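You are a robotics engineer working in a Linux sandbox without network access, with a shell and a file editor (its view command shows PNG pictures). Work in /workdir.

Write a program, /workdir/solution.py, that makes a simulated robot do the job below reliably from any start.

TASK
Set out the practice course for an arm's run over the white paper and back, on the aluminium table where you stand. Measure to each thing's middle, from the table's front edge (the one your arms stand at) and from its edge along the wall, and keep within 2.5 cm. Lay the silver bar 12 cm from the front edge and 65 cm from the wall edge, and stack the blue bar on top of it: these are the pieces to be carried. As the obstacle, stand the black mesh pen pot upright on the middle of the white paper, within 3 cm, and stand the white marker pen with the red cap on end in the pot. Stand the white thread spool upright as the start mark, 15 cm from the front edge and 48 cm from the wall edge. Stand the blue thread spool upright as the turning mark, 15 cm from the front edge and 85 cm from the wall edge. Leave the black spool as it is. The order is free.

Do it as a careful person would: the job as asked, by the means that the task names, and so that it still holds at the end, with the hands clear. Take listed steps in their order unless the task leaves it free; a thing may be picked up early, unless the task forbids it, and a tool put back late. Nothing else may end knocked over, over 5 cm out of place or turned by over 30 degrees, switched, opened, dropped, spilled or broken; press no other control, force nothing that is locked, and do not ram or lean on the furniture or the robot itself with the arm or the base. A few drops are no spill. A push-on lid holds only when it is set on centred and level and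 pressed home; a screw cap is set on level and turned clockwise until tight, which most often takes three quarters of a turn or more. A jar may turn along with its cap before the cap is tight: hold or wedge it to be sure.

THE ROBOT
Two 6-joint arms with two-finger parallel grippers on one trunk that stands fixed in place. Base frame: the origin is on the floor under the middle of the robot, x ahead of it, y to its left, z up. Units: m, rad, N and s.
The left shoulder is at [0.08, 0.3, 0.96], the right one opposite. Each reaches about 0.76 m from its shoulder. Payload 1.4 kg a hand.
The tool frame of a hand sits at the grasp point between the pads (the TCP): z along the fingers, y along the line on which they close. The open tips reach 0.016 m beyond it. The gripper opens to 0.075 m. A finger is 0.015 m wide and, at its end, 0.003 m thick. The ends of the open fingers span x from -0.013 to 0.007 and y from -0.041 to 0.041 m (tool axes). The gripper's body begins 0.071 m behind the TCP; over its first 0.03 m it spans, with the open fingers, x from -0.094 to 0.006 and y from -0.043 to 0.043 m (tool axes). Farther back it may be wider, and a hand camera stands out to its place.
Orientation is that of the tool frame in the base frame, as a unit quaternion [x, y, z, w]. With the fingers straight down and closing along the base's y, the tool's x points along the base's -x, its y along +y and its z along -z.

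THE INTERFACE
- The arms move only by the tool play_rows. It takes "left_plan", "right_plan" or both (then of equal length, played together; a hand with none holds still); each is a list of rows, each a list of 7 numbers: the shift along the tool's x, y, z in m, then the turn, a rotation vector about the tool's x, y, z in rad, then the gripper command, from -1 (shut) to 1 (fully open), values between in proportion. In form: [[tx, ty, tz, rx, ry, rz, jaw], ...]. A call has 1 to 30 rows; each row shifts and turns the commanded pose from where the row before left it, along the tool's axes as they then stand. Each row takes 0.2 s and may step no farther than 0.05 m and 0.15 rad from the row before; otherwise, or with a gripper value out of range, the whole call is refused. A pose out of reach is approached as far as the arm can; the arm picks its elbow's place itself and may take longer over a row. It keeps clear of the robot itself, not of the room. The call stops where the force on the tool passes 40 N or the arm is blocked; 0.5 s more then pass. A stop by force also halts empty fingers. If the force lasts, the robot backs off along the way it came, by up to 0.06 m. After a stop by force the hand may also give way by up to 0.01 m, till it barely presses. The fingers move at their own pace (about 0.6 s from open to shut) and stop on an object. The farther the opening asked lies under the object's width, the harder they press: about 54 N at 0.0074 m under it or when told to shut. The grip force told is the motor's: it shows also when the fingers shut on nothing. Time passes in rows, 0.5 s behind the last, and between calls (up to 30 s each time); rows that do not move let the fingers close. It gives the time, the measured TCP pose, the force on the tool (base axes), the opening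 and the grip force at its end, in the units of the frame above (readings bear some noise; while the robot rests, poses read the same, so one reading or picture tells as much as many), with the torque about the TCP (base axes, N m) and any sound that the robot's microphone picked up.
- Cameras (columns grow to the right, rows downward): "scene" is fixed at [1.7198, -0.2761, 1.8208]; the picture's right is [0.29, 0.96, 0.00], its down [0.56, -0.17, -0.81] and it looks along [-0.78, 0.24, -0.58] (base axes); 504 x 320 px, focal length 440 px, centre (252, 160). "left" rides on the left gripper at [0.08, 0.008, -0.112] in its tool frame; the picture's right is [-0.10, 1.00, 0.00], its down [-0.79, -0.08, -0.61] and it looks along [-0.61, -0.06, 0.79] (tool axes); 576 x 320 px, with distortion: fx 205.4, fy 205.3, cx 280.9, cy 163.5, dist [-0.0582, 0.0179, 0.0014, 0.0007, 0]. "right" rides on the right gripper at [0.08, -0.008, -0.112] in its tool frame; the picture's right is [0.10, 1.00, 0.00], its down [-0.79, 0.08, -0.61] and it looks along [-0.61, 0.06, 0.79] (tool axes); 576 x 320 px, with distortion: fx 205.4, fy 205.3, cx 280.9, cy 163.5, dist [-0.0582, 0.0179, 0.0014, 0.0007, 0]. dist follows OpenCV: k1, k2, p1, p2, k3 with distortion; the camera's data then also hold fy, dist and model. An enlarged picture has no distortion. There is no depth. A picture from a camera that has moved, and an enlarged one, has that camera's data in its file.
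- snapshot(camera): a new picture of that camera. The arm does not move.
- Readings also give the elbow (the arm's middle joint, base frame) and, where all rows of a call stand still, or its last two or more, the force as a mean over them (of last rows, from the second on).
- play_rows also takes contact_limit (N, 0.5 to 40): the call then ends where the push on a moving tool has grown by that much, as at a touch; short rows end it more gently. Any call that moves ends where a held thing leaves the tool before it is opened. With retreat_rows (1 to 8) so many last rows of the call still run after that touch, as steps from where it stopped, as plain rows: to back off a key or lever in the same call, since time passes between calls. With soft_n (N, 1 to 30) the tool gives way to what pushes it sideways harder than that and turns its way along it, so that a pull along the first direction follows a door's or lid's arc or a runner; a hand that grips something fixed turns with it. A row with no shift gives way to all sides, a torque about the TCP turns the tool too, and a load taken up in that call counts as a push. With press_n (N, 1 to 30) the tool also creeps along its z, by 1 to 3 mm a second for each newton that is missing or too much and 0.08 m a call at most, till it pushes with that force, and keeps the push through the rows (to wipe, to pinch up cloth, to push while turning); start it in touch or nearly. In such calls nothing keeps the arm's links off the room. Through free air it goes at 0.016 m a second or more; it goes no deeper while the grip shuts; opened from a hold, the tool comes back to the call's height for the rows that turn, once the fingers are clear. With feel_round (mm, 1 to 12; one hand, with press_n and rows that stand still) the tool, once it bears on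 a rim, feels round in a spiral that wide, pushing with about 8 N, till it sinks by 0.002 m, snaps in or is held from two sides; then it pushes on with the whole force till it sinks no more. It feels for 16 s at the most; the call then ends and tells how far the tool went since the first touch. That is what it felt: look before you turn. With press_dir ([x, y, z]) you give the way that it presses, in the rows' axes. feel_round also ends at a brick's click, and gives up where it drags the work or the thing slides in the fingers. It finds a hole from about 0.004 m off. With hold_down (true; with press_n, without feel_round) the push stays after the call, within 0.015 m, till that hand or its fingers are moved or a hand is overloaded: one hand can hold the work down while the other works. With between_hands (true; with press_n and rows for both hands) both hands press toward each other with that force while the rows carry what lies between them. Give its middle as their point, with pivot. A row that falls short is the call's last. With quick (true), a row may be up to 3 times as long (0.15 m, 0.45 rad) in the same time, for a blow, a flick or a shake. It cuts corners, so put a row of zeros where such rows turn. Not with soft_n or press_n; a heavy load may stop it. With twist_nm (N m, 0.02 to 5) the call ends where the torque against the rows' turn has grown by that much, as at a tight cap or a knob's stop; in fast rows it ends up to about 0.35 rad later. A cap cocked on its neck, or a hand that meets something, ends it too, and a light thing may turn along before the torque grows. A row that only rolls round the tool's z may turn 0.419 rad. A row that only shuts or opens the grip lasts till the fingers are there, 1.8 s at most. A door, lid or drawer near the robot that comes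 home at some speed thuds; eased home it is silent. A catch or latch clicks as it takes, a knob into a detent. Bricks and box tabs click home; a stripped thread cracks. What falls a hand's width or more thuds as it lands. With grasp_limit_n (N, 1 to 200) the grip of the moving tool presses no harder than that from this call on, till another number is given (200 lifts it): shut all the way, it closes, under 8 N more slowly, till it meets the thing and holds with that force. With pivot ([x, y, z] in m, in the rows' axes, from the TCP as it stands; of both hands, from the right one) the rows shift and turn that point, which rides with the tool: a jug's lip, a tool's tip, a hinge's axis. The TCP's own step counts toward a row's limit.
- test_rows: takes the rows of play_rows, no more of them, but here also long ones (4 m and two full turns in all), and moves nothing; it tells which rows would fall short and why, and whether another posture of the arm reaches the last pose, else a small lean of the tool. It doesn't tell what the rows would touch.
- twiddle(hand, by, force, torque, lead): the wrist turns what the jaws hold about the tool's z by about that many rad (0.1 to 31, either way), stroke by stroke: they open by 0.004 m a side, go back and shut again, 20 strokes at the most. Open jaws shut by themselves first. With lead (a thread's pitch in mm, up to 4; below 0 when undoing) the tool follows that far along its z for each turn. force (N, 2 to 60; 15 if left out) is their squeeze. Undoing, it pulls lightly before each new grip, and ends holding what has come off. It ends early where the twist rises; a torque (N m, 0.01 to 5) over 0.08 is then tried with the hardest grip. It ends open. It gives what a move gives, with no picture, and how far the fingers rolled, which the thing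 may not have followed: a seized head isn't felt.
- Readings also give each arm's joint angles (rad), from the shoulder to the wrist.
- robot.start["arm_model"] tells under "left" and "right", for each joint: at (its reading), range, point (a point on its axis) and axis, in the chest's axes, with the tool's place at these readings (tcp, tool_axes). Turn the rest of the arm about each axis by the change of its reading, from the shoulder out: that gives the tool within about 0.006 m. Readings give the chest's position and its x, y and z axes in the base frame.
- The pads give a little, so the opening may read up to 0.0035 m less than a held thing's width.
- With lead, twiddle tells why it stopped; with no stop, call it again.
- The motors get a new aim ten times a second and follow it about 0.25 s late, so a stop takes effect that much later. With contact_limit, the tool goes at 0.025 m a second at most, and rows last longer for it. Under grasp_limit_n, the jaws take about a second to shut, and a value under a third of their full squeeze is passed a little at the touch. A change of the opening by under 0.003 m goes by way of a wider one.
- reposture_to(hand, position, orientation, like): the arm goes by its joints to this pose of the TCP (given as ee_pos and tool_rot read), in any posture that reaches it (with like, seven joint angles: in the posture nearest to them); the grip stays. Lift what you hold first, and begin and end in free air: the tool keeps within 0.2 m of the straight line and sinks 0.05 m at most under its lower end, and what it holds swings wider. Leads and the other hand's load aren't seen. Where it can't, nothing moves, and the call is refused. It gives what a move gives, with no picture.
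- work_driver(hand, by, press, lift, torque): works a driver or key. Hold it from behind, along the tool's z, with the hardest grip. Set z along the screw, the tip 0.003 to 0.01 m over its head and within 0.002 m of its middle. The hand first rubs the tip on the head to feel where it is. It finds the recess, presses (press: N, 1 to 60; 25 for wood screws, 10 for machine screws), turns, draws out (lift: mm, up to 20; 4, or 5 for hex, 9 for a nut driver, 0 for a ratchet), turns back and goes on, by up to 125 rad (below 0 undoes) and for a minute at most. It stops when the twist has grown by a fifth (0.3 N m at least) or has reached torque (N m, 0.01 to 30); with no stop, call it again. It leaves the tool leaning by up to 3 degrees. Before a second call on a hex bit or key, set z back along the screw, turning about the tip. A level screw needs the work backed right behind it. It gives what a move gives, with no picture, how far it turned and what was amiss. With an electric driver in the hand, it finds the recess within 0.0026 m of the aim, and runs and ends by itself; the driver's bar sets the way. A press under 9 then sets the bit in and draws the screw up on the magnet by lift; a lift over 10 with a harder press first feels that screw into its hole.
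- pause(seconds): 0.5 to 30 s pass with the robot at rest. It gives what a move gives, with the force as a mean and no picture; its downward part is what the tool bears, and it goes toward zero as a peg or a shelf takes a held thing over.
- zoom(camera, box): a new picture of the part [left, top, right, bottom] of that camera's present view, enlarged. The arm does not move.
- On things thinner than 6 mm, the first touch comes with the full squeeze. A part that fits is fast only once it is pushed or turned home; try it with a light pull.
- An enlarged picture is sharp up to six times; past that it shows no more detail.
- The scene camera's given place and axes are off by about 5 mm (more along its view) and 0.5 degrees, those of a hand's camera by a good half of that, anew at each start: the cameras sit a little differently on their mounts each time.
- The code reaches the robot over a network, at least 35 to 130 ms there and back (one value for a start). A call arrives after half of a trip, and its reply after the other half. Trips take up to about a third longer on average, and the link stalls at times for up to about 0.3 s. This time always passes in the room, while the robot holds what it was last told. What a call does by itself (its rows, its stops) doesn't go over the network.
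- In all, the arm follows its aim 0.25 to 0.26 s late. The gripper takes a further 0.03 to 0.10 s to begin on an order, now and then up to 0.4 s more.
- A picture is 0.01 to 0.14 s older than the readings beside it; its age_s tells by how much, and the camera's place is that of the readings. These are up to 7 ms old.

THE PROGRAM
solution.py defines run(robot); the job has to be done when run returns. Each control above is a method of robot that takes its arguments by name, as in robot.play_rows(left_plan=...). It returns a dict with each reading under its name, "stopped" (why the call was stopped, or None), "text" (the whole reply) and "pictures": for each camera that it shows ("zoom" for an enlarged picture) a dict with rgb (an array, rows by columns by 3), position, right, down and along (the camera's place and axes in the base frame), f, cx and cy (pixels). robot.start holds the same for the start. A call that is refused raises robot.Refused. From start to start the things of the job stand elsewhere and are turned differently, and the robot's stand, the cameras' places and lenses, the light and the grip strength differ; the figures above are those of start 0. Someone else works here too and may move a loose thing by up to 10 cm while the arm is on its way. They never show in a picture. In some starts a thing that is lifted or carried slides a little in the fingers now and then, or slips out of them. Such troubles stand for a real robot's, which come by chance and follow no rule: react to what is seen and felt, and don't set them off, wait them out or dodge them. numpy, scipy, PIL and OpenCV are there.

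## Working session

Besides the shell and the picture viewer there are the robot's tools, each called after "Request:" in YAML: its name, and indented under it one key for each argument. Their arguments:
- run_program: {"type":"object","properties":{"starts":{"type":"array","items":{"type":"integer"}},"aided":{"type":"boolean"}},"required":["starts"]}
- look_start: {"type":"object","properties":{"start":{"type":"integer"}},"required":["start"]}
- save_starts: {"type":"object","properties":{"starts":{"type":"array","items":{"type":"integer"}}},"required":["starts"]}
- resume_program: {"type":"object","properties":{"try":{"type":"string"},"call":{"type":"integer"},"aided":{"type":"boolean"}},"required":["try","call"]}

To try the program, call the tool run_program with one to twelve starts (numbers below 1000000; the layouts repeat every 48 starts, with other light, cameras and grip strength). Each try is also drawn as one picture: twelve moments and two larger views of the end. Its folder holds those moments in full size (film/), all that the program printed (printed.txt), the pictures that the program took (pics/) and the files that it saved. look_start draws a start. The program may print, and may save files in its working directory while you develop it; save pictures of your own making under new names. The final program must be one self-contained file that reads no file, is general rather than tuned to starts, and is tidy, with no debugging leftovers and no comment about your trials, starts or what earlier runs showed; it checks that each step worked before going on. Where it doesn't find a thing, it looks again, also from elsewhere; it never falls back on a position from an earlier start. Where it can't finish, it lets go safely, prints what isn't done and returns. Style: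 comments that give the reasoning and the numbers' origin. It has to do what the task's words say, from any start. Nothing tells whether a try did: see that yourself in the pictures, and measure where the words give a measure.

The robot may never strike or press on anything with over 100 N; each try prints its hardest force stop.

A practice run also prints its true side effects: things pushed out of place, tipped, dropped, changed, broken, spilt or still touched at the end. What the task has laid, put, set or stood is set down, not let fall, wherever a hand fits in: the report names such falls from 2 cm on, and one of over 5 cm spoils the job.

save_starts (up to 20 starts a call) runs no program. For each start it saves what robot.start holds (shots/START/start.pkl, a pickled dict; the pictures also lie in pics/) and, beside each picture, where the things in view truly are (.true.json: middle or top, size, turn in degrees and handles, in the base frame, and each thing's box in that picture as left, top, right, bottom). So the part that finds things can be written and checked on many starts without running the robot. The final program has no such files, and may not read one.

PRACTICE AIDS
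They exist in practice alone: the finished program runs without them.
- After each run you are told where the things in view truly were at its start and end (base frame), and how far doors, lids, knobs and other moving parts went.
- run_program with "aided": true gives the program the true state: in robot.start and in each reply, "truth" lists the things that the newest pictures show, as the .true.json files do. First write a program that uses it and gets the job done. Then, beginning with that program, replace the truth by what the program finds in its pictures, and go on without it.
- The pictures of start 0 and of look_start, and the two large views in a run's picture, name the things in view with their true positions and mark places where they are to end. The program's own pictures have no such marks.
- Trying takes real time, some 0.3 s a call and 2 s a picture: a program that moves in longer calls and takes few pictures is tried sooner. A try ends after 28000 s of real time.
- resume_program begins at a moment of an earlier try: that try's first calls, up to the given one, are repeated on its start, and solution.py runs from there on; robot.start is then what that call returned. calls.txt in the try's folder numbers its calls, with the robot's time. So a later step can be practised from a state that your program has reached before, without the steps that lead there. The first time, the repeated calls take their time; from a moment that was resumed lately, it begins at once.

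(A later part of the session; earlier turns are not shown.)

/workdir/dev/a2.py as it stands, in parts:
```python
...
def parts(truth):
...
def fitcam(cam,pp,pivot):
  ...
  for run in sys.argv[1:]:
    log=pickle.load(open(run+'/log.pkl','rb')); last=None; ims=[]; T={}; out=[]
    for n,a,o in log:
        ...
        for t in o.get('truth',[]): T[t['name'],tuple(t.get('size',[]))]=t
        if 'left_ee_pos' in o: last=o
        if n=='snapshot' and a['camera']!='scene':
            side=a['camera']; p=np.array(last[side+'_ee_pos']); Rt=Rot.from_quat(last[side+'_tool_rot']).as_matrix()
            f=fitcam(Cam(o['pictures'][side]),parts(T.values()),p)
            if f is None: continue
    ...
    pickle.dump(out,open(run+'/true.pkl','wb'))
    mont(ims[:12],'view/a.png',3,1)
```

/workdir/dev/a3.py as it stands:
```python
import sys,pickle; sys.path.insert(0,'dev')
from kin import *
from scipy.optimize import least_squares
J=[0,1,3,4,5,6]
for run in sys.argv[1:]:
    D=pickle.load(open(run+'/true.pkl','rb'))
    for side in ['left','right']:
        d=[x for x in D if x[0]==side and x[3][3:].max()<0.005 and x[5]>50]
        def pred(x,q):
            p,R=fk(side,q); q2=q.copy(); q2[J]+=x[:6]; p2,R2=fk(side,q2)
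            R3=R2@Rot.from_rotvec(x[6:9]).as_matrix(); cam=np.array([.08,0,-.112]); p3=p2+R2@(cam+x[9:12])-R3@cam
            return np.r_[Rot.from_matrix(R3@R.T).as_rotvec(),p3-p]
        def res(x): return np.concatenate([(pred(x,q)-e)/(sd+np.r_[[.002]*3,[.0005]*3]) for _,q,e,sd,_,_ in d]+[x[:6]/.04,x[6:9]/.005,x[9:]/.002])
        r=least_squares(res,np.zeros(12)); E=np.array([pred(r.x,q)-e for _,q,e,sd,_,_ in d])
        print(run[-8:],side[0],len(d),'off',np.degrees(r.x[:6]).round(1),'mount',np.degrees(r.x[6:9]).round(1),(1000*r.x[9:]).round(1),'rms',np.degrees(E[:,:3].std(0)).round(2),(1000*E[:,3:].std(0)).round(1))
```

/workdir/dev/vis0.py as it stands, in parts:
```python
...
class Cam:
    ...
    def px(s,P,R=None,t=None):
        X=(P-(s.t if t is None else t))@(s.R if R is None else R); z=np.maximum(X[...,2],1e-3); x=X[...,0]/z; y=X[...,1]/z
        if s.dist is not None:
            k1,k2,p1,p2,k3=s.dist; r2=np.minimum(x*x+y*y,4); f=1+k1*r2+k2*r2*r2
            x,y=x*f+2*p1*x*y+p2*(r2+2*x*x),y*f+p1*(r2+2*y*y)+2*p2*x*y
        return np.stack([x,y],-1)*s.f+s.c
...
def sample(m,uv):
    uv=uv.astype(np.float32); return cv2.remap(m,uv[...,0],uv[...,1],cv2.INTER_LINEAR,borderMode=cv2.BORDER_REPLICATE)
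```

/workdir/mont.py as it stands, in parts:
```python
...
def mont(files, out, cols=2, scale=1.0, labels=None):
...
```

Request:
run_program:
  starts: [7,8,11,16,17,20,23,31]
  aided: true

```text
start 7: the program ran to its end; ended at 25 s after 41 calls; force stops 0; side effects: none; picture: runs/006_start7/film.png
truly, at the start (base frame, m): raw aluminium bar middle [0.676, 0.11, 0.863], turned -87.0 degrees; aluminium table top top [0.822, 0.146, 0.85], turned -90.0 degrees; finished anodised bar middle [0.628, 0.282, 0.862], turned 67.0 degrees; pen pot middle [0.566, -0.111, 0.899], turned 92.0 degrees; sheet of paper middle [0.668, 0.102, 0.85]; marker pen middle [0.496, 0.325, 0.859], turned 147.0 degrees; part-used thread spool middle [0.417, -0.093, 0.895], turned 95.0 degrees; part-used thread spool middle [0.473, -0.322, 0.895], turned 168.0 degrees; computer plug middle [0.38, -0.55, 0.838], turned -90.0 degrees; thread spool middle [0.597, 0.495, 0.895], turned -90.0 degrees; power lead middle [0.586, -0.551, 0.836]; keyboard lead middle [0.624, -0.603, 0.82]
truly, at the end (base frame, m): raw aluminium bar middle [0.676, 0.11, 0.863], turned -87.0 degrees; aluminium table top top [0.822, 0.146, 0.85], turned -90.0 degrees; finished anodised bar middle [0.628, 0.282, 0.862], turned 67.0 degrees; pen pot middle [0.566, -0.111, 0.899], turned 92.0 degrees; sheet of paper middle [0.668, 0.102, 0.85]; marker pen middle [0.496, 0.325, 0.859], turned 147.0 degrees; part-used thread spool middle [0.417, -0.093, 0.895], turned 95.0 degrees; part-used thread spool middle [0.473, -0.322, 0.895], turned 168.0 degrees; computer plug middle [0.38, -0.55, 0.838], turned -90.0 degrees; thread spool middle [0.597, 0.495, 0.895], turned -90.0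 degrees
truly, parts that move: main switch turns from 0 (shut) to 90 (open) degrees: 90 at the start, 90 to 90 on the way, 90 at the end

start 8: the program ran to its end; ended at 25 s after 40 calls; force stops 0; side effects: none; picture: runs/006_start8/film.png
truly, at the start (base frame, m): raw aluminium bar middle [0.666, 0.099, 0.863], turned -87.0 degrees; aluminium table top top [0.822, 0.146, 0.85], turned -90.0 degrees; finished anodised bar middle [0.607, 0.369, 0.862], turned -19.0 degrees; pen pot middle [0.597, -0.18, 0.899], turned 0.0 degrees; sheet of paper middle [0.668, 0.102, 0.85]; marker pen middle [0.435, 0.181, 0.859], turned 158.0 degrees; part-used thread spool middle [0.396, -0.024, 0.895], turned -109.0 degrees; part-used thread spool middle [0.444, -0.297, 0.895], turned 44.0 degrees; thread spool middle [0.597, 0.495, 0.895], turned -90.0 degrees; power lead middle [0.586, -0.551, 0.836]; keyboard lead middle [0.624, -0.603, 0.82]
truly, at the end (base frame, m): raw aluminium bar middle [0.666, 0.099, 0.863], turned -87.0 degrees; aluminium table top top [0.822, 0.146, 0.85], turned -90.0 degrees; finished anodised bar middle [0.607, 0.369, 0.862], turned -19.0 degrees; pen pot middle [0.597, -0.18, 0.899], turned 0.0 degrees; sheet of paper middle [0.668, 0.102, 0.85]; marker pen middle [0.435, 0.181, 0.859], turned 158.0 degrees; part-used thread spool middle [0.396, -0.024, 0.895], turned -109.0 degrees; part-used thread spool middle [0.444, -0.297, 0.895], turned 44.0 degrees; computer plug middle [0.38, -0.55, 0.838], turned -90.0 degrees
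truly, parts that move: main switch turns from 0 (shut) to 90 (open) degrees: 90 at the start, 90 to 90 on the way, 90 at the end

start 11: the program ran to its end; ended at 23 s after 40 calls; force stops 0; side effects: none; picture: runs/006_start11/film.png
truly, at the start (base frame, m): raw aluminium bar middle [0.668, 0.096, 0.863], turned -87.0 degrees; aluminium table top top [0.822, 0.146, 0.85], turned -90.0 degrees; finished anodised bar middle [0.585, 0.362, 0.862], turned -63.0 degrees; pen pot middle [0.582, -0.187, 0.899], turned -173.0 degrees; sheet of paper middle [0.668, 0.102, 0.85]; marker pen middle [0.431, 0.158, 0.859], turned -162.0 degrees; part-used thread spool middle [0.404, -0.024, 0.895], turned -115.0 degrees; part-used thread spool middle [0.433, -0.249, 0.895], turned 110.0 degrees; computer plug middle [0.38, -0.55, 0.838], turned -90.0 degrees; thread spool middle [0.597, 0.495, 0.895], turned -90.0 degrees; main switch middle [0.22, 0.58, 0.748], turned to 90.0 degrees (shut 0.0, open 90.0); power lead middle [0.586, -0.551, 0.836]; keyboard lead middle [0.624, -0.603, 0.82]
truly, at the end (base frame, m): raw aluminium bar middle [0.668, 0.096, 0.863], turned -87.0 degrees; aluminium table top top [0.822, 0.146, 0.85], turned -90.0 degrees; finished anodised bar middle [0.585, 0.362, 0.862], turned -63.0 degrees; pen pot middle [0.582, -0.187, 0.899], turned -173.0 degrees; sheet of paper middle [0.668, 0.102, 0.85]; marker pen middle [0.431, 0.158, 0.859], turned -162.0 degrees; part-used thread spool middle [0.404, -0.024, 0.895], turned -115.0 degrees; part-used thread spool middle [0.433, -0.249, 0.895], turned 110.0 degrees; computer plug middle [0.38, -0.55, 0.838], turned -90.0 degrees; main switch middle [0.22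, 0.58, 0.748], turned to 90.0 degrees (shut 0.0, open 90.0)
truly, parts that move: main switch turns from 0 (shut) to 90 (open) degrees: 90 at the start, 90 to 90 on the way, 90 at the end

start 16: the program ran to its end; ended at 25 s after 41 calls; force stops 0; side effects: none; picture: runs/006_start16/film.png
truly, at the start (base frame, m): raw aluminium bar middle [0.677, 0.098, 0.863], turned -87.0 degrees; aluminium table top top [0.822, 0.146, 0.85], turned -90.0 degrees; finished anodised bar middle [0.554, 0.348, 0.862], turned -81.0 degrees; pen pot middle [0.722, -0.127, 0.899], turned 179.0 degrees; sheet of paper middle [0.668, 0.102, 0.85]; marker pen middle [0.47, 0.139, 0.859], turned -160.0 degrees; part-used thread spool middle [0.431, -0.091, 0.895], turned 133.0 degrees; part-used thread spool middle [0.46, -0.337, 0.895], turned -115.0 degrees; computer plug middle [0.38, -0.55, 0.838], turned -90.0 degrees; thread spool middle [0.597, 0.495, 0.895], turned -90.0 degrees; power lead middle [0.586, -0.551, 0.836]; keyboard lead middle [0.624, -0.603, 0.82]
truly, at the end (base frame, m): raw aluminium bar middle [0.677, 0.098, 0.863], turned -87.0 degrees; aluminium table top top [0.822, 0.146, 0.85], turned -90.0 degrees; finished anodised bar middle [0.554, 0.348, 0.862], turned -81.0 degrees; pen pot middle [0.722, -0.127, 0.899], turned 179.0 degrees; sheet of paper middle [0.668, 0.102, 0.85]; marker pen middle [0.47, 0.139, 0.859], turned -160.0 degrees; part-used thread spool middle [0.431, -0.091, 0.895], turned 133.0 degrees; part-used thread spool middle [0.46, -0.337, 0.895], turned -115.0 degrees; computer plug middle [0.38, -0.55, 0.838], turned -90.0 degrees
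truly, parts that move: main switch turns from 0 (shut) to 90 (open) degrees: 90 at the start, 90 to 90 on the way, 90 at the end

start 17: the program ran to its end; ended at 23 s after 40 calls; force stops 0; side effects: none; picture: runs/006_start17/film.png
truly, at the start (base frame, m): raw aluminium bar middle [0.716, 0.09, 0.863], turned -88.0 degrees; aluminium table top top [0.871, 0.146, 0.85], turned -90.0 degrees; finished anodised bar middle [0.659, 0.295, 0.862], turned -30.0 degrees; pen pot middle [0.636, -0.196, 0.899], turned -90.0 degrees; sheet of paper middle [0.718, 0.102, 0.85]; marker pen middle [0.49, 0.115, 0.859], turned 42.0 degrees; part-used thread spool middle [0.465, -0.086, 0.895], turned -42.0 degrees; part-used thread spool middle [0.51, -0.259, 0.895], turned 106.0 degrees; computer plug middle [0.43, -0.55, 0.838], turned -90.0 degrees; thread spool middle [0.647, 0.495, 0.895], turned -90.0 degrees; power lead middle [0.636, -0.551, 0.836]; keyboard lead middle [0.674, -0.603, 0.82]
truly, at the end (base frame, m): raw aluminium bar middle [0.716, 0.09, 0.863], turned -88.0 degrees; aluminium table top top [0.871, 0.146, 0.85], turned -90.0 degrees; finished anodised bar middle [0.659, 0.295, 0.862], turned -30.0 degrees; pen pot middle [0.636, -0.196, 0.899], turned -90.0 degrees; sheet of paper middle [0.718, 0.102, 0.85]; marker pen middle [0.49, 0.115, 0.859], turned 42.0 degrees; part-used thread spool middle [0.465, -0.086, 0.895], turned -42.0 degrees; part-used thread spool middle [0.51, -0.259, 0.895], turned 106.0 degrees; computer plug middle [0.43, -0.55, 0.838], turned -90.0 degrees
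truly, parts that move: main switch turns from 0 (shut) to 90 (open) degrees: 90 at the start, 90 to 90 on the way, 90 at the end

start 20: the program ran to its end; ended at 25 s after 40 calls; force stops 0; side effects: none; picture: runs/006_start20/film.png
truly, at the start (base frame, m): raw aluminium bar middle [0.709, 0.06, 0.863], turned -87.0 degrees; aluminium table top top [0.871, 0.096, 0.85], turned -90.0 degrees; finished anodised bar middle [0.665, 0.357, 0.862], turned 87.0 degrees; pen pot middle [0.626, -0.286, 0.899], turned 179.0 degrees; sheet of paper middle [0.718, 0.052, 0.85]; marker pen middle [0.503, 0.288, 0.859], turned 141.0 degrees; part-used thread spool middle [0.443, -0.078, 0.895], turned 54.0 degrees; part-used thread spool middle [0.515, -0.22, 0.895], turned -152.0 degrees; thread spool middle [0.647, 0.445, 0.895], turned -90.0 degrees; computer plug middle [0.43, -0.6, 0.838], turned -90.0 degrees; power lead middle [0.636, -0.601, 0.836]
truly, at the end (base frame, m): raw aluminium bar middle [0.709, 0.06, 0.863], turned -87.0 degrees; aluminium table top top [0.871, 0.096, 0.85], turned -90.0 degrees; finished anodised bar middle [0.665, 0.357, 0.862], turned 87.0 degrees; pen pot middle [0.626, -0.286, 0.899], turned 179.0 degrees; sheet of paper middle [0.718, 0.052, 0.85]; marker pen middle [0.503, 0.288, 0.859], turned 141.0 degrees; part-used thread spool middle [0.443, -0.078, 0.895], turned 54.0 degrees; part-used thread spool middle [0.515, -0.22, 0.895], turned -152.0 degrees; computer plug middle [0.43, -0.6, 0.838], turned -90.0 degrees
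truly, parts that move: main switch turns from 0 (shut) to 90 (open) degrees: 90 at the start, 90 to 90 on the way, 90 at the end

start 23: the program ran to its end; ended at 22 s after 39 calls; force stops 0; side effects: none; picture: runs/006_start23/film.png
truly, at the start (base frame, m): raw aluminium bar middle [0.66, 0.008, 0.863], turned -88.0 degrees; aluminium table top top [0.822, 0.046, 0.85], turned -90.0 degrees; finished anodised bar middle [0.624, 0.255, 0.862], turned 143.0 degrees; pen pot middle [0.67, -0.28, 0.899], turned 92.0 degrees; sheet of paper middle [0.668, 0.002, 0.85]; marker pen middle [0.365, 0.106, 0.859], turned 44.0 degrees; part-used thread spool middle [0.429, -0.146, 0.895], turned -134.0 degrees; part-used thread spool middle [0.505, -0.279, 0.895], turned -22.0 degrees; thread spool middle [0.597, 0.395, 0.895], turned -90.0 degrees; computer plug middle [0.38, -0.65, 0.838], turned -90.0 degrees; power lead middle [0.586, -0.651, 0.836]
truly, at the end (base frame, m): raw aluminium bar middle [0.66, 0.008, 0.863], turned -88.0 degrees; aluminium table top top [0.822, 0.046, 0.85], turned -90.0 degrees; finished anodised bar middle [0.624, 0.255, 0.862], turned 143.0 degrees; pen pot middle [0.67, -0.28, 0.899], turned 92.0 degrees; sheet of paper middle [0.668, 0.002, 0.85]; marker pen middle [0.365, 0.106, 0.859], turned 44.0 degrees; part-used thread spool middle [0.429, -0.146, 0.895], turned -134.0 degrees; part-used thread spool middle [0.505, -0.279, 0.895], turned -22.0 degrees; computer plug middle [0.38, -0.65, 0.838], turned -90.0 degrees; thread spool middle [0.597, 0.395, 0.895], turned -90.0 degrees
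truly, parts that move: main switch turns from 0 (shut) to 90 (open) degrees: 90 at the start, 90 to 90 on the way, 90 at the end

start 31: the program ran to its end; ended at 25 s after 40 calls; force stops 0; side effects: none; picture: runs/006_start31/film.png
truly, at the start (base frame, m): raw aluminium bar middle [0.676, 0.11, 0.863], turned -87.0 degrees; aluminium table top top [0.822, 0.146, 0.85], turned -90.0 degrees; finished anodised bar middle [0.654, 0.313, 0.862], turned 143.0 degrees; pen pot middle [0.699, -0.172, 0.899], turned -87.0 degrees; sheet of paper middle [0.668, 0.102, 0.85]; marker pen middle [0.485, 0.159, 0.859], turned 173.0 degrees; part-used thread spool middle [0.434, -0.054, 0.895], turned -82.0 degrees; part-used thread spool middle [0.484, -0.282, 0.895], turned 71.0 degrees; computer plug middle [0.38, -0.55, 0.838], turned -90.0 degrees; thread spool middle [0.597, 0.495, 0.895], turned -90.0 degrees; power lead middle [0.586, -0.551, 0.836]; keyboard lead middle [0.624, -0.603, 0.82]
truly, at the end (base frame, m): raw aluminium bar middle [0.676, 0.11, 0.863], turned -87.0 degrees; aluminium table top top [0.822, 0.146, 0.85], turned -90.0 degrees; finished anodised bar middle [0.654, 0.313, 0.862], turned 143.0 degrees; pen pot middle [0.699, -0.172, 0.899], turned -87.0 degrees; sheet of paper middle [0.668, 0.102, 0.85]; marker pen middle [0.485, 0.159, 0.859], turned 173.0 degrees; part-used thread spool middle [0.434, -0.054, 0.895], turned -82.0 degrees; part-used thread spool middle [0.484, -0.282, 0.895], turned 71.0 degrees; computer plug middle [0.38, -0.55, 0.838], turned -90.0 degrees
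truly, parts that move: main switch turns from 0 (shut) to 90 (open) degrees: 90 at the start, 90 to 90 on the way, 90 at the end
```

```bash
cd /workdir
cat > dev/a4.py <<'E'
import sys,pickle,glob; sys.path.insert(0,'dev'); sys.path.insert(0,'.')
from a2 import *
ims=[]
for run in sorted(glob.glob('runs/00[56]_start*')):
    log=pickle.load(open(run+'/log.pkl','rb')); T={}; last=None; tiles=[]; close=[]; prev=None
    for i,(n,a,o) in enumerate(log):
        if n=='note': prev=a; continue
        if 'left_ee_pos' in o: last=o
        for t in o.get('truth',[]):
            k=(t['name'],tuple(t.get('size',[])))
            if k in T and 'centre' in t and np.abs(np.subtract(t['centre'],T[k]['centre'])).max()>.003: print(run,i,n,k,T[k]['centre'],t['centre'],last['time'],last['left_ee_pos'],last['right_ee_pos'])
            T[k]=t
        if n=='snapshot' and a['camera']=='scene': T0={(t['name'],tuple(t.get('size',[]))):t for t in o['truth']}; sc=o['pictures']['scene']
        if n=='zoom' and prev=='tile': tiles.append(o['pictures']['zoom'])
    tb=[t for t in T0.values() if 'top' in t][0]['top']; fx,wy=tb[0]-.5095,tb[1]+.598
    cam=Cam(sc); x=fitcam(cam,parts(T0.values()),cam.t)[0]; D=Rot.from_rotvec(x[:3]).as_matrix()
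    u,v=np.meshgrid(np.arange(-.06,.56,.00125),np.arange(-.06,.5,.00125),indexing='ij'); P=np.stack([fx+u,wy-v,0*u+.85],-1)
    out=np.zeros(u.shape+(3,),np.uint8)
    for t in tiles:
        c=Cam(t); uv=c.px(P,D@c.R,c.t+x[3:]); ok=(uv>0).all(-1)&(uv<[503,319]).all(-1); out[ok]=sample(c.rgb,uv)[ok][...,::-1]
    for g in np.arange(0,.56,.1):
        k=int((g+.06)/.00125); out[k,::8]=(0,255,0)
        if k<out.shape[1]: out[::8,k]=(0,255,0)
    ims.append(cv2.putText(out,run[9:]+str(cam.t.round(1)),(60,30),0,.5,(0,255,255)))
mont(ims,'view/a.png',4,1)
E
python3 dev/a4.py
```

```text
runs/005_start3 50 reposture_to ('part-used thread spool', (0.057, 0.057, 0.09)) [0.432, -0.074, 0.895] [0.492, -0.09, 0.895] 20.9 [0.1691, 0.4712, 1.0304] [0.4744, -0.1241, 1.0249]
```

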